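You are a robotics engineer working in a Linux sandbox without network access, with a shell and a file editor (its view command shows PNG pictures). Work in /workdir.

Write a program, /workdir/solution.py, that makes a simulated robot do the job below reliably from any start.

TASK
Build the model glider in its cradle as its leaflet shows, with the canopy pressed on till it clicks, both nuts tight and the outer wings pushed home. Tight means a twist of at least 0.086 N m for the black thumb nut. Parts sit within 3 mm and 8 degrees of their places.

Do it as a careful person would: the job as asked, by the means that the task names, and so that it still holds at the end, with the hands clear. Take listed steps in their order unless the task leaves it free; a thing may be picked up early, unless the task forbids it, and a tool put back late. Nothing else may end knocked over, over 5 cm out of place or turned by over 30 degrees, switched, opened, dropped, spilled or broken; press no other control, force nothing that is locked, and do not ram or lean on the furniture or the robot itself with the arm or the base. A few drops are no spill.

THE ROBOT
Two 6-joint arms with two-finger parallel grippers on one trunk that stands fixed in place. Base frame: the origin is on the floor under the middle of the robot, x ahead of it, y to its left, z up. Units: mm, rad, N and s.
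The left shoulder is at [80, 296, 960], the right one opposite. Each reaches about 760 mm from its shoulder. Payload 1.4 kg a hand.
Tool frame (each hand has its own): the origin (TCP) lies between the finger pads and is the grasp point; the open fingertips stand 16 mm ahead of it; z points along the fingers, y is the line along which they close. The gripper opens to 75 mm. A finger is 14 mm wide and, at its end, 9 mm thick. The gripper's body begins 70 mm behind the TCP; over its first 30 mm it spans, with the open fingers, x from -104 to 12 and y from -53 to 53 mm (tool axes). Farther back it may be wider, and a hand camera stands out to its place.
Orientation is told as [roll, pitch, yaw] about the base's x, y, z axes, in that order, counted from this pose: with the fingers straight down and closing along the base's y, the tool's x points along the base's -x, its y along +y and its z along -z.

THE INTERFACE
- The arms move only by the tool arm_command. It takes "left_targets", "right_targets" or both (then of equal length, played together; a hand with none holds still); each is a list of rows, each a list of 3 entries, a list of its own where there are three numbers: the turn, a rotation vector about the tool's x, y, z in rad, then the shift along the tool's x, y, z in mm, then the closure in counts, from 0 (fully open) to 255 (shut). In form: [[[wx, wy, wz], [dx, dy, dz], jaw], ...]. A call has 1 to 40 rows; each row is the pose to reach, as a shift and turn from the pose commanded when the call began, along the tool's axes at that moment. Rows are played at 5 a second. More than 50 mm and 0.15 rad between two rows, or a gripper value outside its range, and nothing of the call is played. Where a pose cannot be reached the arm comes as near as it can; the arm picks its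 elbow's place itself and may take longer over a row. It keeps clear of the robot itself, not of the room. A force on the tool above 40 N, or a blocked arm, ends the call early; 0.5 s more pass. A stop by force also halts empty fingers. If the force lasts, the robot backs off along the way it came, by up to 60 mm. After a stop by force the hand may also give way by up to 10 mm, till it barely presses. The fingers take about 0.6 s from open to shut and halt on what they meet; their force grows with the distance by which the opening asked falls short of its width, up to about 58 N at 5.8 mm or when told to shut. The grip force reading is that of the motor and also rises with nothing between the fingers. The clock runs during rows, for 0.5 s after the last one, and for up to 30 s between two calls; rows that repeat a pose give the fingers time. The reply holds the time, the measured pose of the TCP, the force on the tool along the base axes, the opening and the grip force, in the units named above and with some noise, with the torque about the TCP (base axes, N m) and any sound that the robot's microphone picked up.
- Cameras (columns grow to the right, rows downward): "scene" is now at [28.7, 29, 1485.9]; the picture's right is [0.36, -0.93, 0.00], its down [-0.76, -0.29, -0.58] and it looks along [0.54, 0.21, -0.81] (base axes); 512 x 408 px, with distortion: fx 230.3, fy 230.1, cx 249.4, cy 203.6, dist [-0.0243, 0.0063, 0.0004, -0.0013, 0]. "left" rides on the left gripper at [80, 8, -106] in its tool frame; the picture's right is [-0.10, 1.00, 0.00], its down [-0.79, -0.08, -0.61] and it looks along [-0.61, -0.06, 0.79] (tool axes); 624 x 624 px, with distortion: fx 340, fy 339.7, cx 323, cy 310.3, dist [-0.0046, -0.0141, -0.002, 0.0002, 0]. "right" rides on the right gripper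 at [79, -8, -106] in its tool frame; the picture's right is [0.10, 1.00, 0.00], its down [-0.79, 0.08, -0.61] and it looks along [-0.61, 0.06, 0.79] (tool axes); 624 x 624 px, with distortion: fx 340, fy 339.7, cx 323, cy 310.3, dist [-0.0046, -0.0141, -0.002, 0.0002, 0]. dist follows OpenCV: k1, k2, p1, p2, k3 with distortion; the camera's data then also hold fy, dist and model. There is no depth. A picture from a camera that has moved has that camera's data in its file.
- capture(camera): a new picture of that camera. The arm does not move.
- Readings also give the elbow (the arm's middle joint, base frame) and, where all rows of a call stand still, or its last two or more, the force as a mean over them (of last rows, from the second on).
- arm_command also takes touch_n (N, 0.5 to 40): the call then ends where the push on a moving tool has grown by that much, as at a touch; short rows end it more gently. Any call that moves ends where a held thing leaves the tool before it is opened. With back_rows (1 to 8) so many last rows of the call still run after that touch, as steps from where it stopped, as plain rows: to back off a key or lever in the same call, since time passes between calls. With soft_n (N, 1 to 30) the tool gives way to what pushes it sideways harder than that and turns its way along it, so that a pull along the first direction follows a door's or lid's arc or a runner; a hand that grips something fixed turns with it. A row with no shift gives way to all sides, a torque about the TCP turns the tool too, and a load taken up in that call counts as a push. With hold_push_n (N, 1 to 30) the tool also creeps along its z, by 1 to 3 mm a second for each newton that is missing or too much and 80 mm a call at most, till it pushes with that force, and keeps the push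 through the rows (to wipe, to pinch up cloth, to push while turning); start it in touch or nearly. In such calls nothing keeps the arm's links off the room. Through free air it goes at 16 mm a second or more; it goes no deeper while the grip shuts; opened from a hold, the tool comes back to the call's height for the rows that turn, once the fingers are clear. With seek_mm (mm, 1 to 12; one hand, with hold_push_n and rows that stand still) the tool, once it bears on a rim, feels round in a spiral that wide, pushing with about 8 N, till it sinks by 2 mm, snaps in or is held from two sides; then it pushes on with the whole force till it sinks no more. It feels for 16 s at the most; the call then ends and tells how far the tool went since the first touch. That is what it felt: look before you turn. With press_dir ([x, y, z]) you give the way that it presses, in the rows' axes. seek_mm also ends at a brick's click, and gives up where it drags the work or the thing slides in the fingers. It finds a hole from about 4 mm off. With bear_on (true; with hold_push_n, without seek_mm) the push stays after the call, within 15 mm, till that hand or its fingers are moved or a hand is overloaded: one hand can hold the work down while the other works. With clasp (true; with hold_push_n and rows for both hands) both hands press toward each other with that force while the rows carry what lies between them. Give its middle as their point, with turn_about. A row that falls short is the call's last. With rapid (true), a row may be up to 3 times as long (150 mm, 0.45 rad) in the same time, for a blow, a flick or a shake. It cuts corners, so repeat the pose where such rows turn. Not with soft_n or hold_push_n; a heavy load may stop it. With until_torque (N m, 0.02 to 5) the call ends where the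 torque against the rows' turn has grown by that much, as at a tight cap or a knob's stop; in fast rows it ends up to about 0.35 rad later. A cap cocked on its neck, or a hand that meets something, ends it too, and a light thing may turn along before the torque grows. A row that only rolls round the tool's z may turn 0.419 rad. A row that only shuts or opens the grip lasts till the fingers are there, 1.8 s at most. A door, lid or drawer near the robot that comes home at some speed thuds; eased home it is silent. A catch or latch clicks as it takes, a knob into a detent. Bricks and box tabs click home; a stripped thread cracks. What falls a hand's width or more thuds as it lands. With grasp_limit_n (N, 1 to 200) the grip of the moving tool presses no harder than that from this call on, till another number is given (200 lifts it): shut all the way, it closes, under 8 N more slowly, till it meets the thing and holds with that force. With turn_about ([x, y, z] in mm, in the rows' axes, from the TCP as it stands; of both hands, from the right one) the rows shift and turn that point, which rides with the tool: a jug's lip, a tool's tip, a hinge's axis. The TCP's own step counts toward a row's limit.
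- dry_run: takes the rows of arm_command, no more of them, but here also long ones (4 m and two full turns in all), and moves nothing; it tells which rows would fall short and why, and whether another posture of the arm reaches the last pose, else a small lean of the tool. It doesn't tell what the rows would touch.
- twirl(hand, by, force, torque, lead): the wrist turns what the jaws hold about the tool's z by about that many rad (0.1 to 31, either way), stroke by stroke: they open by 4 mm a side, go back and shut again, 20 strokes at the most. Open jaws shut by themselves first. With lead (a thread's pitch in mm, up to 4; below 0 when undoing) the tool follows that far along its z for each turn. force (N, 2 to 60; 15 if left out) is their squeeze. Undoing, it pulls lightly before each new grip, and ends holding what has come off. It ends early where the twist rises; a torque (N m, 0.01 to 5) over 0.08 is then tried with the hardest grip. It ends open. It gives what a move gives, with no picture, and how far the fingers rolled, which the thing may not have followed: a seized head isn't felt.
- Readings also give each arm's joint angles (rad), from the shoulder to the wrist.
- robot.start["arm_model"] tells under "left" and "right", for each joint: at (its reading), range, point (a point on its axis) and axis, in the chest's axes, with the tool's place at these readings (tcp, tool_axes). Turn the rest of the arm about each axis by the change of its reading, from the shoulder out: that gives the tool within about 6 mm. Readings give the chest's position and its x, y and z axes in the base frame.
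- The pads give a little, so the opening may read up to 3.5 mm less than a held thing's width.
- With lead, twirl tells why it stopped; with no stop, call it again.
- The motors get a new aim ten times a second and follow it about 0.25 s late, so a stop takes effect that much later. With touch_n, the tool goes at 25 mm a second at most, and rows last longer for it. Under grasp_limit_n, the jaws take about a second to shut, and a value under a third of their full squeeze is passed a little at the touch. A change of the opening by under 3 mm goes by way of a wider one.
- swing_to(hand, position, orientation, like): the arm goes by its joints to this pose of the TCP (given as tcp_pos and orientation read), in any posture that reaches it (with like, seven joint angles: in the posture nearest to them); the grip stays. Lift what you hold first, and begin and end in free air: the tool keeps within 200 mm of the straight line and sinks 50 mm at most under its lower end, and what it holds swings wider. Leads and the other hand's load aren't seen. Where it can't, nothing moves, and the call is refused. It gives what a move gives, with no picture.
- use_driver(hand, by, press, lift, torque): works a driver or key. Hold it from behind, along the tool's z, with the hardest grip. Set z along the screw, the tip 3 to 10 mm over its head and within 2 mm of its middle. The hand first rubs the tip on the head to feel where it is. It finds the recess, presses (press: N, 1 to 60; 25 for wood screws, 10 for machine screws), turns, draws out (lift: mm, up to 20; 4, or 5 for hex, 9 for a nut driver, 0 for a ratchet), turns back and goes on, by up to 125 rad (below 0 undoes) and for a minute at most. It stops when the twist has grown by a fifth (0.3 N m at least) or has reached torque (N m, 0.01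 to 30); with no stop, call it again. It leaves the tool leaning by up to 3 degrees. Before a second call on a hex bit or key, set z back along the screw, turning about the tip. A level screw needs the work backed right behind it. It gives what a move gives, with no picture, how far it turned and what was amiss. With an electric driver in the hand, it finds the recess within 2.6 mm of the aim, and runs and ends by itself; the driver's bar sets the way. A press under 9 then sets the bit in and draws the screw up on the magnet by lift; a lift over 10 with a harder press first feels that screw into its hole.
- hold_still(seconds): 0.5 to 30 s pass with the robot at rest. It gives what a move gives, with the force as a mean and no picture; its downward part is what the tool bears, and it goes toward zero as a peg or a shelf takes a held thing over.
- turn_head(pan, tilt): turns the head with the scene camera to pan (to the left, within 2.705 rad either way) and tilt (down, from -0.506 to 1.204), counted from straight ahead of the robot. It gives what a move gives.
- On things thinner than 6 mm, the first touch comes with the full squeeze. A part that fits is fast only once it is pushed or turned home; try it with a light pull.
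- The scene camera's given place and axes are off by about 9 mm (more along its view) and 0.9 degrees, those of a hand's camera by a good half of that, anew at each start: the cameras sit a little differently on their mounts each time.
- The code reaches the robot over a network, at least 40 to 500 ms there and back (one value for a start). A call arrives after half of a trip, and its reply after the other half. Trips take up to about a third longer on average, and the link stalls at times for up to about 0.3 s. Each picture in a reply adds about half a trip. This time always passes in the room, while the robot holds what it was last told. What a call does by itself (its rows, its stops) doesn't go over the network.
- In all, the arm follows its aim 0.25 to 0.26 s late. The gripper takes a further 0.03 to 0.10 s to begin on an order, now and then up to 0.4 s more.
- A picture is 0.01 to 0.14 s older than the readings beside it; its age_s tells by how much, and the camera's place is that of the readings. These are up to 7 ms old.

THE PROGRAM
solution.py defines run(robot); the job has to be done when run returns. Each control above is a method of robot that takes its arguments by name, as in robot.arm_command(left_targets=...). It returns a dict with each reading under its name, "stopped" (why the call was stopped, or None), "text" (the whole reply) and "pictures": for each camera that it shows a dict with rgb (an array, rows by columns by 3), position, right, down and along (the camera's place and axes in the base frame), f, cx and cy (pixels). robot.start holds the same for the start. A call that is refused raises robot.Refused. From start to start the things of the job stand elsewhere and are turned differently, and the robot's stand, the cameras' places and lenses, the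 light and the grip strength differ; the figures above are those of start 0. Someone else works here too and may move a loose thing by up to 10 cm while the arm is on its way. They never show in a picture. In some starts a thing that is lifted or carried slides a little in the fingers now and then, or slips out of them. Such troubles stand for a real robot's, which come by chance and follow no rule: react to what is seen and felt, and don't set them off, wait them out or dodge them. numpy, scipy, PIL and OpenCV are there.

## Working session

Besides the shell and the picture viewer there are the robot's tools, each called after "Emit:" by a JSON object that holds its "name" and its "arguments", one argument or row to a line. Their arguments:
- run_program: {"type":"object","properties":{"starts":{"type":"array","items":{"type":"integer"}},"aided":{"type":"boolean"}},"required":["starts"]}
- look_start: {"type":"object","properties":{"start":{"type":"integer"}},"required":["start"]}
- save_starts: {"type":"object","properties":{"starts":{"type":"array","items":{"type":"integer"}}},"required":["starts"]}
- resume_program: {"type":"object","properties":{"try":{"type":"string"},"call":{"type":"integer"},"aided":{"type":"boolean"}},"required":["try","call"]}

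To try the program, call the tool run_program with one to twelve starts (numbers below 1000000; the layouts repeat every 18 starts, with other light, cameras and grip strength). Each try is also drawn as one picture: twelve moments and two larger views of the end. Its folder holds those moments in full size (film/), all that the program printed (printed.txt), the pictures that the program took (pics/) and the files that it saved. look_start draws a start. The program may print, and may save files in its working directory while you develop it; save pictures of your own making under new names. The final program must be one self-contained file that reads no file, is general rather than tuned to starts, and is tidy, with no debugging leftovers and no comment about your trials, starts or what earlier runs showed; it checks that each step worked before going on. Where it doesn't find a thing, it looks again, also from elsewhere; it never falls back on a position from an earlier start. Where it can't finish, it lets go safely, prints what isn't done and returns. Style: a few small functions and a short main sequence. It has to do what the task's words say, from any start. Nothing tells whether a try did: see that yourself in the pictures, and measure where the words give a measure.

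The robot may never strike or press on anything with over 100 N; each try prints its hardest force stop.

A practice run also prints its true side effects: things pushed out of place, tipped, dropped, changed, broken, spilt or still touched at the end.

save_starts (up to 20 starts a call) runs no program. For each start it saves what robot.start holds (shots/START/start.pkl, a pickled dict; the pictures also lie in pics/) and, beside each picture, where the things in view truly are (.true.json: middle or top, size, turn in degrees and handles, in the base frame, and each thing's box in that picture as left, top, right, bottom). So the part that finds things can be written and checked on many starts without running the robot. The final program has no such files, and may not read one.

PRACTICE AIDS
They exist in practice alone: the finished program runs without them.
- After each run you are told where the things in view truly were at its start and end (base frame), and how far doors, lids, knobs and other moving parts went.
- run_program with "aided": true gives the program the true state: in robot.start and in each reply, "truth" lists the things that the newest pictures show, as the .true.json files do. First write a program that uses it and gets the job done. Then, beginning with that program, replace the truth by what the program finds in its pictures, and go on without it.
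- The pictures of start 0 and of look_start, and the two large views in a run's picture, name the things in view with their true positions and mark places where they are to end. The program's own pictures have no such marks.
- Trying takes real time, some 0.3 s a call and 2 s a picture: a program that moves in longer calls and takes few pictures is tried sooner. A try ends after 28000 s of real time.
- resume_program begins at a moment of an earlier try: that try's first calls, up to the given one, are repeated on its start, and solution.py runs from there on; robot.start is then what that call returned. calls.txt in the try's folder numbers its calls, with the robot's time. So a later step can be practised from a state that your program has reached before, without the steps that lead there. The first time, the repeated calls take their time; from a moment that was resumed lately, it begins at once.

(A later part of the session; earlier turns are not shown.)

```bash
cd /workdir && cat src/50_bench.py src/55_plan.py
```

```text
# ---------------------------------------------------------------- the bench: what is where, and ways between

SURE, LIKELY = 0.95, 0.72  # what a find must be worth to end a search, and to count at all
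SIGHT = np.array([-0.22, 0, 0.975])


def gaps(bodies, obstacles, most):
    """How near shapes at poses come to the table and to each obstacle."""
    found = np.full(1 + len(obstacles), float(most))
    for shape, where in bodies:
        found[0] = min(found[0], apply(where, shape.corners)[:, 2].min() - TABLE)
        for k, thing in enumerate(obstacles, 1):
            between, far = inv(thing.pose) @ where, most + thing.berth
            if thing.shape.gap(apply(between, shape.middle)[None], shape.radius + far) < shape.radius + far:
                gap = min(thing.shape.gap(apply(between, shape.probes), far), shape.gap(apply(inv(between), thing.shape.probes), far))
                found[k] = min(found[k], gap - thing.berth)
    return found


def hand_at(arm, tool, width):
    return [(arm.shape, tool)] + [(finger.shape, tool @ pose((0, side * width / 2, 0))) for side, finger in arm.fingers.items()]


def is_hidden(point, camera, obstacles):
    return any(thing.shape.hides(apply(inv(thing.pose), [point]), apply(inv(thing.pose), camera[:3, 3]), 2)[0] for thing in obstacles)


class Bench:
    """The robot's arms and all that is known to be on the table."""

    def __init__(self, robot):
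        self.robot = robot
        self.arms = [Arm(robot, 'left', 1), Arm(robot, 'right', -1)]
        self.cradle = Thing('cradle', cradle_shape())
        self.parts, self.fixtures, self.stand_place = glider_parts(self.cradle), [], None

    @property
    def things(self):
        holders = [part.holder for part in self.parts.values() if part.holder]
        return [thing for thing in (self.cradle, *self.parts.values(), *holders) if thing.place is not None]

    def nearest_arm(self, point):
        return min(self.arms, key=lambda arm: norm(arm.pose[:3, 3] - point))

    def obstacles(self, *ignored):
        arms = [arm for arm in self.arms if arm in ignored]
        return [thing for thing in self.things if thing not in ignored and not any(map(thing.rides_on, arms))] + self.fixtures

    def clearance(self, arm, joints):
        tool = arm.tool(joints)
        load = [(arm.load.shape, tool @ arm.load.place)] if arm.load else []
        return gaps(hand_at(arm, tool, arm.width) + load, self.obstacles(arm), 25).min()

    def travel(self, arm, end):
        """Takes the arm to these joints by the lowest clear way, with the other arm out of it."""
        for other in self.arms:
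            if other is not arm and abs(other.joints - self.parking(other)).max() > 0.1 and not other.load:
                self.travel_alone(other, self.parking(other))
        self.travel_alone(arm, end)

    def travel_alone(self, arm, end):
        if leeway(end) < 0:
            raise OutOfReach(f'the {arm.name} arm cannot reach that far')
        wanted, ways = min(self.clearance(arm, arm.joints), self.clearance(arm, end)) - 2, []
        for lift in [*np.outer((0, 0.08, 0.16, 0.28, 0.45), (0, 1, 0, 0, 0, 0)), *np.outer((0.15, 0.3, 0.5), (0, 1, -0.9, 0, 0, 0))]:
            corners = [arm.joints - lift, end - lift, end] if lift.any() else [end]
            path = [joints for start, stop in pairwise([arm.joints, *corners]) for joints in steps_between(start, stop, 25)]
            ways.append((min(self.clearance(arm, joints) for joints in path), corners))
            if ways[-1][0] >= wanted:
                break
        clear, corners = max(ways, key=lambda way: way[0])
        if clear < min(wanted, 4):
            raise OutOfReach(f'the {arm.name} arm has no clear way')
        arm.follow(corners)

    @staticmethod
    def parking(arm):
        return np.array([arm.side * 0.9, 0.0, 1.6, 1.3, 0, 0])

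    def views(self, arm, point, distance):
        """Joints at which the camera has the point in the open part of its picture, the plainest views first."""
        azimuth, found = np.arctan2(*(point - arm.shoulder[:3, 3])[1::-1]), []
        for turn, lean, tilt in product(np.radians([0, 40, -40, 80, -80]), np.radians([0, 20, -20, 40, -40]), np.radians(np.arange(-15, 61, 15))):
            tool = pose(point, rz(azimuth + turn) @ rx(lean) @ ry(-tilt) @ DOWN) @ pose(-arm.mount[:3, 3] - distance * SIGHT)
            joints = arm.solve(tool)
            if leeway(joints) > 0.15 and tool[2, 3] > TABLE + 130 and self.clearance(arm, joints) >= 25:
                found.append((tilt ** 2 + lean ** 2 + 0.2 * turn ** 2, joints))
        return [joints for _, joints in sorted(found, key=lambda view: view[0])]

    def tour(self, arm, views):
        """Yields a picture from each of these views that the arm can get to."""
        for view in views:
            with suppress(OutOfReach):
                self.travel(arm, view)
                yield arm.look()

    def look_around(self, arm, point, blockers, count):
        """Takes a picture from where the arm is, and then, one by one, so many from other places. Yields whether the arm has moved."""
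        arm.look()
        yield False
        views = [view for view in self.views(arm, point, 250) if not is_hidden(point, arm.tool(view) @ arm.mount, blockers)]
        for _ in islice(self.tour(arm, views[::max(1, min(4, len(views) // count))]), count):
            yield True

    @staticmethod
    def is_apart(point, things):
        return all(thing.shape.gap(apply(inv(thing.pose), point[None]), 3) > 2 for thing in things if 'holder' not in thing.name)

    def search(self, picture, thing, rest, sigma, rider=None):
        """Looks for the thing, with what may come with it, all over a picture. Returns what the best find is worth, and its pose."""
        def find(guess):
            trial = Thing(thing.name, thing.shape, guess)
            riders = [Thing('rider', *rider, trial)] if rider else []
            for scale in (1, 0.5):
                support = fit([picture], trial, sigma * scale, [trial, *riders, *others], pose(trial.middle, rz(heading(guess @ inv(rest)))))
            shown = picture.shows(apply(trial.pose, thing.shape.skin), others).mean()
            apart = self.is_apart(trial.middle, others + self.fixtures)
            return apart * (support + colour_scores(picture, thing.shape, trial.pose[None])[0] / 2) * min(1, 0.35 + shown) * (shown > 0.45), trial.pose

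        others = [other for other in self.things if not other.rides_on(thing) and other is not getattr(thing, 'holder', None)]
        worth, where = max([(0, None), *map(find, guesses(picture, thing.shape, rest, others))], key=lambda found: found[0])
        if worth < 0.45:
            return worth, where
        middle, turns = pose(apply(where, thing.shape.middle)), (np.pi,) if worth > SURE else (np.pi, 0.5, -0.5, 1.1, -1.1, 2.6, -2.6)
        return max([(worth, where), *(find(middle @ pose(turn=rz(turn)) @ inv(middle) @ where) for turn in turns)], key=lambda found: found[0])

    def find_cradle(self):
        shot = self.robot.start['pictures']['scene']
        for pan in (0, 0.4, -0.4, None):
            worth, where = self.search(Picture(shot, camera_pose(shot)), self.cradle, pose((0, 0, TABLE)), spread((6, 6, 1), (0.5, 0.5, 3)))
            if worth > 0.9:
                self.cradle.place = self.cradle.anchor = pose((*where[:2, 3], TABLE), rz(heading(where)))
                self.fixtures = fixtures(self.cradle)
                return
            if pan is None:
                raise Trouble('the cradle was not found')
            for arm in self.arms:
                self.travel_alone(arm, self.parking(arm))
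            self.robot.turn_head(pan=pan, tilt=1.0)
            shot = self.robot.capture(camera='scene')['pictures']['scene']

    def sight_cradle(self, picture, unsure):
        """Where a picture shows the cradle, and how sure that is."""
        home, finds = self.cradle.anchor, [(0, None)]
        for guess in [home, *(guesses(picture, self.cradle.shape, pose((0, 0, TABLE)), [], 3) if unsure > 0.2 else [])]:
            trial = Thing('cradle', self.cradle.shape, guess)
            for sigma in (spread(3 + 9 * unsure, 0.5 + 2 * unsure), spread(2 + 4 * unsure, 0.7 + unsure), spread(2, 0.7)):
                support = fit([picture], trial, sigma, [trial])
            if separation(trial.pose, home, 250) < 25 + 70 * unsure:
                finds.append((support, trial.pose))
        return max(finds, key=lambda find: find[0])

    def calibrate(self, arm):
        """Looks at the cradle from very different postures, to learn how far the arm's readings are off."""
        shots = [self.robot.start['pictures'][arm.name]]
        arm.find_fingers(shots)
        views = self.views(arm, apply(self.cradle.pose, (60, 0, 10)), 310)
        chosen = views[:1]
        for _ in range(16):
            chosen.append(max(views, key=lambda view: min(norm((view - old) * (1, 1, 1, 1, 1.5, 0.6)) for old in chosen)))
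        for picture in self.tour(arm, chosen):
            shots.append(picture.shot)
            support, where = self.sight_cradle(picture, 0.5 ** len(arm.sightings))
            if support: show(self, Thing('cradle', self.cradle.shape, where), [picture], self.cradle.anchor, support)  #dev
            if support > 0.62:
                arm.sightings.append((picture.joints, inv(picture.camera) @ where))
                arm.calibrate(self.cradle.anchor)
            if len(arm.sightings) == 6:
                break
        if len(arm.sightings) < 4:
            raise Trouble(f'the {arm.name} camera does not make out the cradle')
        arm.find_fingers(shots)
        arm.calibrate(self.cradle.anchor)

    def spot(self, picture, part, least):
        """Looks for a loose part all over a picture, and notes where it is, if the find is worth more than the least. Returns that worth, or else 0."""
        def find(rest, slant, in_holder=None):
            sigma, rider = spread((4, 4, 1 + slant), (0.3 + slant, 0.3 + slant, 5)), part.holder and in_holder is not None and (part.holder.shape, in_holder)
            worth, where = self.search(picture, part, rest, sigma, rider)
            return worth and worth * (1 - slant / 50) * part.credit(where), where, where if slant else rest, in_holder

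        finds = [find(part.upright, 0, pose(-np.array(slot))) for slot in [(0, 0, 0), SPARE_SLOT][:1 + (part.name == 'fin')]]
        if max(found[0] for found in finds) < SURE:
            finds += [find(pose((0, 0, TABLE + height)) @ part.standing(turn), 7 * (height > 0)) for turn, height in part.mishaps]
        worth, where, rest, in_holder = max(finds, key=lambda found: found[0])
        if worth > 0.6: show(self, Thing(part.name, part.shape, where), [picture], where, worth)  #dev
        if worth * part.dullness > 0.55:
            part.hints.append((worth, apply(where, part.shape.middle)))
        worth = worth and worth * part.dullness * np.interp(norm(where[:3, 3] - picture.eye), (400, 550), (1, 0.7))
        if worth <= least:
            return 0
        part.rest, part.place, part.seen_from = rest, where, picture.eye
        if part.on_holder and (part.origin is None or part.name == 'fin'):
            part.holder.place = part.lying @ in_holder
        return worth

    def survey(self, parts):
        """Looks over the table, from one place after another, and closer wherever a part may have shown, until all are found for sure or all has been seen twice."""
        def look_at(point, distance, choice):
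            for arm in sorted(self.arms, key=lambda arm: -arm.side * point[1]):
                for picture in self.tour(arm, self.views(arm, point, distance)[choice:choice + 3]):
                    best.update({part: self.spot(picture, part, best[part]) or best[part] for part in parts if best[part] < SURE})
                    return

        best = dict.fromkeys(parts, LIKELY)
        for part in parts:
            part.forget()
            part.hints = []
        spots = [(80, -170), (80, 140), (60, 330), (60, -300), (190, 280), (0, 0), (190, -200), (-50, 230), (-50, -180), (-100, 340)]
        haunts = [(x, y, TABLE + 10) for part in parts for x, y, _ in part.last_seen[:-3:-1]]
        for choice in (0, 4):
            for point in np.array([*haunts, *apply(self.cradle.pose, [(x, y, 0) for x, y in spots])]):
                if min(best.values()) < 0.85:
                    look_at(point, 330, choice)
            for part, rank in product(parts, range(3)):
                if best[part] < SURE and part.hints:
                    part.hints.sort(key=lambda hint: hint[0])
                    look_at(part.hints.pop()[1], 250, choice + 3 * rank)
        say('SURVEY', ' '.join('%s %.2f' % (part.name[:6], best[part]) for part in parts if best[part] < 1.1), loud=True)  #dev
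        if any(part.place is None for part in parts):
            raise Trouble(' and '.join(f'the {part.name}' for part in parts if part.place is None) + ' could not be found')
# ---------------------------------------------------------------- choosing arm and grip

Plan = namedtuple('Plan', 'cost arm grip goal')
ROOM = 8  # by this much the jaws stand wider than what they are to take
AWKWARD = 5.6  # a plan that costs more is worth a detour
FINGER_EDGE = pose((13.8, 0, -7.7))  # the tool, from the point of the fingers' far edge with which they push


def strain(arm, tools, way):
    """For poses of the tool, a cost for how near the joints come to their limits."""
    least = np.min([leeway(arm.solve_roughly(pose(shift) @ tools)) for shift in way], axis=0)
    return np.where(least > 0.04, 0.1 / np.maximum(least, 0.04), np.inf)


def crowding(arm, tool, width, way, obstacles, weights=1):
    """A cost for how near the hand comes to the table and the obstacles on its way."""
    nearest = 10
    for shift in way:
        nearest = np.minimum(nearest, gaps(hand_at(arm, pose(shift + shift[2] * (backward(tool) - UP)) @ tool, width + ROOM), obstacles, 10))
        if nearest.min() < 0.8:
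            return np.inf
    return (weights * (10 - nearest) ** 2).sum() / 100


def hindrance(arm, part, grip, where, way, obstacles):
    """The crowding of the hand that has the part there. What the part does not rest on is known less well, and counts for more."""
    near = [thing for thing in obstacles if thing.shape.gap(apply(inv(thing.pose), (where @ grip.tool)[None, :3, 3]), 220) < 220]
    weights = np.array([1, 1, *(1 if way is not LIFT or (part.holder and 'holder' in thing.name) else 4 for thing in near)])
    return crowding(arm, where @ grip.tool, grip.width, way, [Thing(part.name, part.shape, where), *near], weights)


def can_bring(bench, arm, where, way):
    """Whether the hand has the reach and the room to bring its load there, as it now sits in the fingers."""
    grip = Grip(inv(arm.load.place), arm.width, 0)
    return strain(arm, where @ grip.tool, way) + hindrance(arm, arm.load, grip, where, way, bench.obstacles(arm)) < np.inf


def best_plan(arms, part, start, ends, entry, obstacles):
    """The best arm and grip with which the part can be taken at the start and brought to one of the ends, or None."""
    def room(arm, grip, where, way):
        key = tuple((where @ grip.tool).round(1).flat)
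        if key not in known:
            known[key] = hindrance(arm, part, grip, where, way, obstacles)
        return known[key]

    choice = [grip for grip in part.grips if start[2, 2] < 0.8 or not grip.sidelong]
    tools = np.array([grip.tool for grip in choice])
    costs = np.array([strain(arm, start @ tools, LIFT) + strain(arm, ends[:, None] @ tools, entry) for arm in arms])
    costs += np.add.outer([(end[2, 3] > ends[0, 2, 3] + 3) * (1.5 + abs(heading(end))) for end in ends], [grip.cost for grip in choice])
    known, best = {}, Plan(np.inf, None, None, None)
    for a, e, g in zip(*np.unravel_index(np.argsort(costs, axis=None), costs.shape)):
        arm, grip, cost = arms[a], choice[g], costs[a, e, g]
        if cost >= best.cost or (best.arm and len(known) > 100):
            break
        cost += room(arm, grip, start, LIFT)
        cost += cost < best.cost and is_hidden(apply(start, part.shape.middle), raised(start @ grip.tool @ arm.mount, 30), obstacles)
        if cost < best.cost and cost + room(arm, grip, ends[e], entry) < best.cost:
            best = Plan(cost + room(arm, grip, ends[e], entry), arm, grip, ends[e])
    return best if best.arm else None


def hinders(bench, other, part):
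    """Whether it is the other part that keeps the hands from taking this one, or from bringing it to its seat."""
    return any(best_plan(bench.arms, part, part.lying, ends, way, bench.obstacles(part, other))
               and not best_plan(bench.arms, part, part.lying, ends, way, bench.obstacles(part))
               for ends, way in ((part.lying[None], LIFT), (part.goal @ part.seatings, part.entry)))


def when_due(bench, part):
    """The obstacles as they will stand when it is the part's turn."""
    parts, fin = list(bench.parts.values()), bench.parts['fin']
    earlier = [other for other in parts[:parts.index(part)] if other.parent is None]
    spare = [Thing('fin', fin.shape, fin.holder.pose @ pose(SPARE_SLOT))] if parts.index(part) < parts.index(fin) else []
    return bench.obstacles(part, *earlier) + spare + [Thing(other.name, other.shape, other.goal) for other in earlier]


def free_spots(bench, part):
    """A few roomy spots on the table."""
    others, spots, chosen = bench.obstacles(part) + when_due(bench, part), [], []
    for x, y in product(range(-60, 141, 20), range(-260, 381, 20)):
        spot = apply(bench.cradle.anchor, (x, y, 0))
        room = min(other.shape.distance(apply(inv(other.pose), [spot + (0, 0, 10)]))[0] for other in others)
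        if abs(y) > 100 and room > part.shape.radius + 12:
            spots.append((abs(spot[0] - 400) + abs(spot[1] - 200) / 2 - 3 * min(room, 80), spot))
    for _, spot in sorted(spots, key=lambda item: item[0]):
        if len(chosen) < 3 and all(norm(spot - other) > 70 for other in chosen):
            chosen.append(spot)
    return chosen


def stopovers(bench, part):
    """Poses to which the part can be moved, to be taken anew."""
    if part.name == 'fin' and part.on_holder:
        nudged = [pose((x, y, 0)) @ bench.stand_place for x, y in ((0, 22), (-24, 24), (-34, 0), (0, 35), (24, 24), (0, -22))]
        return [part.holder.pose @ pose(SPARE_SLOT)] + [
            where for where in nudged if gaps([(part.holder.shape, where)], bench.obstacles(part, part.holder), 5)[1:].min() > 2]
    if part.name == 'tailplane' and part.on_holder:
        shifts = product(np.radians((-22, 22, -35, 35, -46, 46, -55, 55)), ((0, 0, 0), (-10, 0, 0), (10, 0, 0)))
        others = bench.obstacles(part, part.holder, bench.parts['wing centre'].holder)
        places = [part.holder.pose @ pose(turn=rz(yaw)) @ pose(shift) for yaw, shift in shifts]
        return [where for where in places if gaps([(part.shape, where)], others, 5)[1:].min() > 4]
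    spots = [] if part.name == 'fuselage' else free_spots(bench, part)
    slots = [part.holder.pose @ pose(slot) for slot in ((0, 0, 0), SPARE_SLOT)] if part.name == 'fin' else []
    turn = max(part.falls, key=lambda turn: turn[2] @ part.lying[2, :3])
    yaws = np.radians([0, 45, -45, 90, -90, 135, -135, 180][:5 if turn is part.falls[0] else 8])
    return slots + [pose(spot, rz(yaw)) @ part.standing(turn) for spot, yaw in product(spots, yaws)]


def plan_stopover(bench, part, in_the_way):
    """If the part is in the way, or cannot go to its seat well from where it is: a plan that takes it to a better place."""
    later, dragged = when_due(bench, part), part.name == 'tailplane' and part.on_holder
    overhung = not part.holder and gaps([(part.shape, raised(part.lying, height)) for height in (25, 50)], later, 5)[1:].min() < 5
    direct = not (overhung or in_the_way) and best_plan(bench.arms, part, part.lying, part.goal @ part.seatings, part.entry, later)
    if direct and direct.cost < (4.5 if not part.on_holder else 2.2 if part.name == 'fin' else AWKWARD):
        return None
    best, least = None, direct.cost - 0.5 if direct else np.inf
    for tried, stopover in enumerate(stopovers(bench, part)):
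        first = Plan(0, None, None, stopover) if dragged else best_plan(bench.arms, part, part.lying, stopover @ part.turns[:1 if stopover[2, 2] < 0.8 else None], LIFT, bench.obstacles(part))
        second = first and first.cost < least and best_plan(bench.arms, part, stopover, part.goal @ part.seatings, part.entry, later)
        if second and max(first.cost, second.cost) < least:
            best, least = first, max(first.cost, second.cost)
        if least < (4.8 if dragged else 2.7 + 0.2 * tried):
            break
    return best


def plan_wrench(bench, plate, goal):
    """A plan to straddle the tailplane slantwise with the open fingers, and so to turn it on its rails as far toward the goal as may be, or None."""
    step, obstacles, plans = to_step(inv(plate.lying) @ goal), bench.obstacles(plate), []
    skews = np.sign(step[5]) * np.r_[0.58, 0.7, np.linspace(0.82, 0.82 + abs(step[5]), 9)]
    for arm, yaw, tilt in product(bench.arms, ALONG, np.radians(range(0, 56, 5))):
        tools = [fingertips_at(0, 0, 1.5, yaw + skew, tilt) for skew in skews]
        costs = strain(arm, plate.lying @ tools, LIFT)
        costs += [cost < np.inf and crowding(arm, plate.lying @ tool, 75 - ROOM, LIFT[:2], obstacles) for tool, cost in zip(tools, costs)]
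        for share, cost in zip(np.arange(1, 9) / 8, np.maximum.accumulate(costs)[3:]):
            plans.append(Plan(cost + tilt ** 2 - 5 * share, arm, Grip(tools[0], 75 - ROOM, 0), plate.lying @ from_step(share * step)))
    plan = min(plans, key=lambda plan: plan.cost)
    return plan if plan.cost < np.inf else None


def plan_poke(bench, plate, poses):
    """The arm, and poses of its tool, that push the tailplane through these poses, with the shut fingers on its leading edge."""
    side, obstacles, best = -np.sign(heading(inv(poses[0]) @ poses[-1])), bench.obstacles(plate), (np.inf, None, None)
    for arm, span, height, yaw, tilt in product(bench.arms, (44, 52), (3, 9), np.radians(range(-45, 46, 15)), np.radians(range(20, 56, 7))):
        edge = np.array([0.24 * span - 24.2, side * span, height])
        points = [apply(poses[0], edge + (-10, 2 * side, 0)), *(apply(where, edge) for where in poses)]
        tools = np.array([pose(point, rz(yaw) @ ry(-tilt) @ DOWN) @ FINGER_EDGE for point in points])
        cost = strain(arm, tools, LIFT).max() + (tilt - 0.7) ** 2 + 0.3 * yaw ** 2 + height / 10 + span / 40
        cost += cost < best[0] and crowding(arm, tools[0], -ROOM, LIFT, [plate, *obstacles])
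        cost += cost < best[0] and max(crowding(arm, tool, -ROOM, LIFT[:1], obstacles) for tool in tools[::-5])
        best = (cost, arm, tools) if cost < best[0] else best
    if not best[1]:
        raise OutOfReach(f'neither arm can push the {plate.name} round')
    say('POKE', best[1].name, '%.1f' % best[0], fmt(to_step(inv(poses[0]) @ best[2][1] @ pose((-13.8, 0, 7.7), DOWN)) * (1, 1, 1, 57, 57, 57), 0), loud=True)  #dev
    return best[1:]


def plan_touch(bench, plate, touches, start, end):
    """A plan to take the plate from the start to the end with one of these touches of the open fingers."""
    touched = copy(plate)
    touched.grips = touches
    plan = best_plan(bench.arms, touched, start, end[None], LIFT, bench.obstacles(plate))
    if not plan:
        raise OutOfReach(f'neither arm can get at the {plate.name}')
    return plan


def plan_press(bench, plate, start, end):
    """A plan to press on the tailplane with a fingertip on either side of its stud, and to twist it between these angles."""
    touches = [Grip(TAIL_HOLE @ fingertips_at(0, 0, 7.5, yaw, tilt), 30 - ROOM, (tilt - 0.3) ** 2 + 3 * yaw ** 2)
               for yaw, tilt in product(np.radians(range(-40, 41, 10)), np.radians(range(10, 61, 5)))]
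    return plan_touch(bench, plate, touches, plate.goal @ swivel(start), plate.goal @ swivel(end))


def plan_squaring(bench, plate):
    """A plan to set the wide open fingers just before the leading edge of the wing centre."""
    touches = [Grip(pose((-35, 0, 4.5), ry(-tilt) @ DOWN) @ FINGER_EDGE, 68 - ROOM, 4 * (tilt - 0.5) ** 2) for tilt in np.radians(range(10, 46, 5))]
    return plan_touch(bench, plate, touches, plate.goal, plate.goal)


def plan_strokes(bench, nut):
    """The arm, and poses of the tool in the seated nut's frame, for the longest clockwise stroke that is within reach and clear."""
    obstacles, runs = bench.obstacles(nut), []
    turns = np.array([pose(turn=rz(angle)) for angle in np.arange(2.6, -2.6, -0.1)])
    for arm, grip in product(bench.arms, nut.grips):
        if not grip.sidelong and abs(heading(grip.tool[:3, :3] @ DOWN)) < 0.01 and grip.tool[2, 0] < 0.01:
            tool = raised(grip.tool, np.interp(-grip.tool[2, 0], (0.35, 0.7), (4.5, 2.7)))
            tools = raised(nut.goal, -THREAD) @ turns @ tool
            costs = np.where(arm.solve_roughly(tools)[:, 2] > 0.72, strain(arm, tools, LIFT[:2]), np.inf)
            costs = [cost + crowding(arm, raised(at, -1.5), grip.width, LIFT[:1], obstacles) if cost < 2 else np.inf for at, cost in zip(tools, costs)]
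            for first, count in product(range(len(turns)), range(6, 25)):
                if first + count <= len(turns):
                    runs.append((grip.cost + max(costs[first:first + count]) + 60 / count, arm, turns[first:first + count] @ tool))
    cost, arm, stroke = min(runs, key=lambda run: run[0])
    if cost == np.inf:
        raise Trouble(f'the {nut.name} cannot be turned')
    return arm, stroke
```

```bash
cd /workdir && sed -n 1,300p src/60_skills.py
```

```text
# ---------------------------------------------------------------- checking by sight

def refit(bench, thing, picture, sigma, least, pivot=None):
    """Fits the thing to the picture, if that bears out at least this share of its outline. Returns the share, or else 0."""
    before = thing.pose
    support = fit([picture], thing, sigma, bench.things, pivot) * getattr(thing, 'dullness', 1)
    show(bench, thing, [picture], before, support)  #dev
    if support < least:
        thing.put(before, thing.parent)
    return support * (support >= least)


def fit_loose(bench, part, picture, shift, turn):
    """Notes just where a loose part lies, with its holder, if the picture shows it about where it was."""
    part.place, slant = part.lying, 0.3 if part.rest is part.upright else 2
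    holders = [part.holder] if part.on_holder else []
    for holder in holders:
        holder.put(holder.pose, part)
    pivot = pose(part.middle, rz(heading(part.pose @ inv(part.rest))))
    found = refit(bench, part, picture, spread((shift, shift, 1.5), (slant, slant, turn)), 0.45, pivot)
    for holder in holders:
        holder.put(part.lying @ holder.place, None)
    return found


def check_loose(bench, arm, part, shift, turn):
    """Notes just where a loose part lies, as this arm sees it. False if the arm had to go elsewhere to see it."""
    here = arm.joints
    for elsewhere in bench.look_around(arm, part.middle, bench.obstacles(part), 2):
        if fit_loose(bench, part, arm.picture, *((4, 4) if elsewhere else (shift, turn))):
            if elsewhere:
                bench.travel(arm, here)
            return not elsewhere
        if bench.spot(arm.picture, part, SURE):
            raise Trouble(f'the {part.name} lies elsewhere')
    part.forget()
    raise Trouble(f'the {part.name} is not where it was')


def pin_down(bench, part):
    """Notes, from several sides, at what height and slant a part lies that has fallen."""
    arm, nominal, views = bench.nearest_arm(part.middle), part.lying, 0
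    for _ in bench.look_around(arm, part.middle, bench.obstacles(part), 4):
        along_sight = pose(part.middle, turn_onto(part.middle - part.seen_from, UP))
        if norm(arm.picture.eye - part.seen_from) > 50 and refit(bench, part, arm.picture, spread((2.5, 2.5, 9), 5), 0.5, along_sight):
            part.seen_from, views = arm.picture.eye, views + 1
        if views == 2:
            break
    if not views or not bench.is_apart(part.middle, bench.obstacles(part)):
        part.forget(missed=True)
        raise Trouble(f'what looked like the {part.name} is not')
    if norm((part.pose[2] - nominal[2]) * (40, 40, 40, 1)) > 3.5:
        part.rest = part.pose
    say('PINNED', part.name, views, fmt(part.middle), fmt(part.pose[2, :3], 2), 'nominal' * (norm(part.rest[2] - nominal[2]) < 0.01), loud=True)  #dev


def chain(body):
    """The body and all that it sits on, from the bottom up."""
    return chain(body.parent) + [body] if body else []


def check_bedded(bench, fuselage, picture, support):
    """Makes sure that the fuselage, which the picture bears out just so far, has not been levered up out of the cradle."""
    nose, finds = pose((-75, 0, 0)), [(support + 0.15, fuselage.place)]
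    for pitch in (0, -0.05, -0.1, -0.16):
        fuselage.place = fuselage.anchor @ nose @ pose(turn=ry(pitch)) @ inv(nose)
        finds.append((refit(bench, fuselage, picture, spread((3, 1.5, 2), (4, 3.5, 0.7)), 0.6, fuselage.pose @ pose((-30, 0, 0))), fuselage.place))
    fuselage.place = max(finds, key=lambda find: find[0])[1]
    offset = to_step(inv(fuselage.anchor) @ fuselage.place)
    if offset[2] > 2.5 or abs(offset[4]) > 0.035:
        fuselage.put(fuselage.pose, None)
        fuselage.rest = fuselage.anchor = fuselage.place
        raise Trouble('the fuselage has risen from the cradle')
    fuselage.place = finds[0][1]


def check_body(bench, body, picture, near):
    """Notes just where the body stands, and what it sits on, as this arm sees them around a point. False if it does not show."""
    base, *parts = chain(body)
    for thing in (base, *parts):
        thing.place = thing.anchor
    seen = refit(bench, base, picture, spread(1.8, 0.3), 0.3, pose(near))
    if seen < 0.55:
        seen = refit(bench, base, picture, spread((5, 5, 3), (0.3, 0.3, 0.8)), max(seen + 0.15, 0.45), pose(near)) or seen
    for part in parts:
        roll = 2.5 if part is not body and body.name == 'wing centre' else 0.6
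        seen = refit(bench, part, picture, spread((0.5, 0.5, 0.3), (roll, 0.15, 50 / part.shape.radius)), 0.35, part.pose)
        if part.name == 'fuselage' and seen < 0.7 and bench.parts['wing centre'].parent is None:
            check_bedded(bench, part, picture, seen)
    return seen > 0


def check_heading(bench, plate, picture):
    """Notes how far a plate is turned within the play of its stud and pin."""
    for _ in range(2):
        check_body(bench, plate.body, picture, plate.middle)
        refit(bench, plate, picture, spread(0.5, (0.3, 0.3, 1.5)), 0.45)
        plate.place = plate.anchor = plate.seat @ pose(turn=rz(heading(plate.place)))
    say('HEADING', plate.name, '%.1f' % np.degrees(heading(plate.place)), loud=True)  #dev


def check_held(bench, arm, picture, steady=False):
    """Notes just how the part sits in the fingers, where it may have slid or swung. False if the picture should show it there and does not."""
    part, closing = arm.load, arm.pose[:3, 1]
    level = unit(np.cross(closing, UP))
    pivot = pose(apply(arm.pose, (0, 0, 10)), np.c_[level, closing, np.cross(level, closing)])
    part.place, start = part.anchor, arm.pose @ part.anchor
    support, likely = refit(bench, part, picture, spread((1.1, 0.5, 1.1), (1.2, 1.5, 1)), 0.33, pivot), part.place
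    swings = (0, 0.25, -0.25, 0.5, -0.5, 0.8, -0.8) if part.shape.radius > 40 else (0,)
    wide = spread((2 + part.shape.radius / 30, 0.7, 4), (part.roll, 8 if part.shape.radius > 30 else 1.5, 2))
    for sink, swing in product((0, 10, 20), swings) if not support else [(0, 0)] * (support < 0.7 and not steady):
        part.put(pivot @ pose(turn=ry(swing)) @ inv(pivot) @ raised(start, -sink), arm)
        better = refit(bench, part, picture, wide, max(support + 0.18, 0.55), pivot)
        if better:
            support, likely, part.anchor = better, part.place, part.place
    part.place = likely
    hidden = picture.shows(apply(part.pose, part.shape.skin), bench.obstacles(part)).mean() < 0.15
    picture.cover([part])
    return support > 0 or hidden


def check_seat(bench, part):
    """Looks, if need be from several sides, whether the part sits at its seat. If not, notes where it is."""
    arm, before = bench.nearest_arm(part.middle), part.place
    seat = min(raised(part.seat, -THREAD * ('nut' in part.name)) @ part.turns, key=lambda seat: separation(seat, before))
    for _ in bench.look_around(arm, part.middle, [], 3):
        part.place = seat
        check_body(bench, part.body, arm.picture, part.middle)
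        seen = refit(bench, part, arm.picture, spread(0.6 + 2.5 * abs(part.way), 1.5), 0.45, part.pose)
        offset = to_step(inv(seat) @ part.place)
        say('SEATED?', part.name, '%.2f' % seen, fmt(offset * (1, 1, 1, 57, 57, 57)), loud=True)  #dev
        if seen and norm(offset[:3]) < 2.2 and norm(offset[3:]) < 0.07 and (part.way[2] or abs(offset[5]) < 0.025):
            part.place = part.anchor = seat @ pose(turn=rz(offset[5]))
            return
    part.place = before
    if not refit(bench, part, arm.picture, spread(5, 6), 0.55):
        part.forget()
    elif not (part.hole is not None and norm((part.place @ part.hole - seat @ part.hole)[:2, 3]) < 3):
        part.put(part.pose, None)
        part.rest = part.pose
    raise Trouble(f'the {part.name} is not at its seat')


# ---------------------------------------------------------------- taking and placing

def lift(arm):
    """Raises the hand straight up, or, at the end of its reach, from the shoulder."""
    start, way = arm.pose, -DOWNWARD if arm.load else backward(arm.pose)
    try:
        for height in (8, 30):
            arm.line_to(pose(height * way) @ start, 6)
            note('lift', arm, pose(height * way) @ start)  #dev
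    except OutOfReach:
        arm.follow([arm.joints - (0, 0.06, 0, 0, 0, 0)])


def draw_out(bench, arm):
    """Lifts the held part. If it sticks in its socket, or lies under the glider, it is first drawn out from there."""
    part, glider = arm.load, [other for other in bench.parts.values() if other.rides_on(bench.cradle)]
    if part.engaged:
        arm.play([arm.joints])
        if not part.way[2]:
            arm.line_to(pose(part.entry[2]) @ arm.pose, 6)
    elif not part.on_holder:
        outward = bench.cradle.pose[:3, 1] * np.sign(apply(inv(bench.cradle.pose), part.middle)[1])
        for _ in range(5):
            if gaps([(part.shape, raised(part.pose, height)) for height in range(10, 80, 10)], glider, 3)[1:].min(initial=3) > 1:
                break
            say('SKIP', 'OUTWARD', part.name, loud=True)  #dev
            arm.line_to(pose(15 * outward + (0, 0, 1.5)) @ arm.pose, 6)
    lift(arm)


def take_off(bench, arm):
    """Raises the empty hand until the fingers have room to open, and opens them."""
    for _ in range(3):
        lift(arm)
        if min(gaps(hand_at(arm, arm.pose, width), bench.obstacles(), 4).min() for width in (35, 55, 75)) > 3:
            break
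    arm.open_to(75)


def straddle(bench, part, arm, grip):
    """Brings the open fingers, by sight, round the part where it lies. They open as wide as there is room."""
    back = backward(part.lying @ grip.tool)
    bench.travel(arm, arm.solve(pose(50 * back) @ part.lying @ grip.tool))
    in_view = check_loose(bench, arm, part, 4, 4)
    widths = np.minimum(grip.width + np.array([0, 8, 18]), 75 - ROOM)
    costs = np.array([hindrance(arm, part, grip._replace(width=width), part.lying, LIFT, bench.obstacles(part)) for width in widths])
    if costs[0] == np.inf:
        raise Trouble(f'there is no room to take the {part.name} that way')
    part.grips = [other._replace(cost=other.cost + 0.8 * (separation(other.tool, grip.tool) < 12)) for other in part.grips]
    width = widths[costs < costs[0] + 0.4].max() + ROOM
    arm.open_to(width + 4)
    arm.poise(pose(18 * back) @ part.pose @ grip.tool, -back, 1.5, 2)
    if in_view and not check_loose(bench, arm, part, 1.5, 1.5):
        arm.poise(pose(18 * back) @ part.pose @ grip.tool, -back, 1.5, 2)
    arm.open_to(width)
    arm.poise(part.pose @ grip.tool, -back, 0.7, 4)


def grasp(bench, part, arm, grip):
    """Shuts the fingers on the part where it lies."""
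    straddle(bench, part, arm, grip)
    arm.open_to(grip.width - part.squeeze)
    note('shut %.1f' % grip.width, arm, part.pose @ grip.tool)  #dev
    if not (arm.holds and -5 < arm.width - grip.width < 2):
        part.forget(missed=not arm.holds)
        raise Trouble(f'the fingers missed the {part.name}')
    if not part.engaged:
        part.origin, part.last_seen = Site(part.lying, part.rest), [part.middle]
    off_centre = apply(inv(arm.pose), (part.pose @ grip.tool)[:3, 3])[1]
    part.put(pose(-off_centre * arm.pose[:3, 1]) @ part.pose, arm)
    arm.load, part.anchor, part.grasped = part, part.place, part.place


def take(bench, part, arm, grip):
    grasp(bench, part, arm, grip)
    draw_out(bench, arm)
    if not check_held(bench, arm, arm.look()):
        raise Trouble(f'the {part.name} does not sit in the fingers as it should')


def outlook(bench, arm, tool, body, near):
    """The joints, for the tool somewhere above that pose, from which the camera sees the most of the body around a point."""
    points = np.vstack([apply(thing.pose, thing.shape.points[thing.shape.colour != '']) for thing in chain(body)])
    weights, picture, views = np.exp(-0.5 * (norm(points - near, axis=1) / 40) ** 2), copy(arm.picture), []
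    for shift in product((0, -35, 35, -70, 70), (0, -35, 35, -70, 70), (25, 55, 85)):
        picture.camera = pose(shift) @ tool @ arm.mount
        views.append((norm(shift) / 300 - np.average(picture.shows(points), weights=weights), shift))
    for _, shift in sorted(views):
        joints = arm.solve(pose(shift) @ tool)
        if leeway(joints) > 0.04 and bench.clearance(arm, joints) > 10:
            say('outlook', shift, '%.2f' % _)  #dev
            return joints
    return arm.solve(raised(tool, 25))


def bring(bench, arm, socket):
    """Brings the held part, by sight, to just before its socket."""
    part, near = arm.load, socket.pose[:3, 3]
    bench.travel(arm, outlook(bench, arm, socket.tool(arm, socket.depth + 12), socket.body, near))
    if not check_held(bench, arm, arm.look()) or part.slid and not can_bring(bench, arm, socket.pose, LIFT):
        raise Trouble(f'the {part.name} has slid in the fingers')
    if not check_body(bench, socket.body, arm.picture, near):
        raise Trouble(f'the {socket.body.name} does not show in its place')
    above = [arm.solve(socket.tool(arm, socket.depth + 12, (0, 0, height))) for height in (25, 15, 5)]
    bench.travel(arm, max(above, key=lambda joints: min(leeway(joints), 0.03)))
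    arm.line_to(socket.tool(arm, socket.depth + 12))


def unload(arm, body):
    """Leaves the held part to the body, or to the table, and takes the strain off the arm."""
    arm.load.put(arm.load.pose, body)
    arm.load = None
    arm.play([arm.joints])


def let_go(bench, arm, body):
    if arm.load:
        unload(arm, body)
    arm.open_to(arm.width + 3 + ROOM)
    note('open', arm)  #dev
    take_off(bench, arm)


def balance(bench, arm):
    """Opens the fingers by steps, so that the tall part settles between them, until it stands without leaning on one."""
    part, width = arm.load, arm.width
    held_at, site = apply(inv(part.place), (0, 0, 11)), part.lying
    unload(arm, None)
    for _ in range(5):
        arm.open_to(width + 4.5)
        arm.open_to(width + 12)
        part.place = site
        refit(bench, part, arm.look(), spread(1.5, (4, 1, 3)), 0.4, site)
        aside = apply(inv(arm.pose) @ part.pose, held_at)[1]
        say('BALANCE %.1f' % aside, loud=True)  #dev
        if abs(aside) < 4:
            return
        arm.line_to(arm.pose @ pose((0, -1.5 * np.sign(aside), 0)))


def is_off_tongue(bench, arm, socket):
    """Whether the held wing runs over or under its tongue. That rolls the fuselage a little."""
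    fuselage = socket.body.body
    before = fuselage.place
    refit(bench, fuselage, arm.picture, spread(0.4, (2.5, 0.15, 0.5)), 0.2, fuselage.pose)
    height = (inv(socket.pose) @ arm.load.pose)[2, 3]
    fuselage.place = before
    return abs(height) > 2.8


def watch(bench, arm, socket, footing, steady):
    """Looks at the held part and at its socket, whose base stands about at this footing.
    Returns how far the part has yet to go in, how it is off to the side, and whether it is as good as in line."""
    base = chain(socket.body)[0]
    base.place = footing
    seen = check_held(bench, arm, arm.look(), steady)
    refit(bench, base, arm.picture, spread(0.9, 0.05), 0.5, socket.pose)
```

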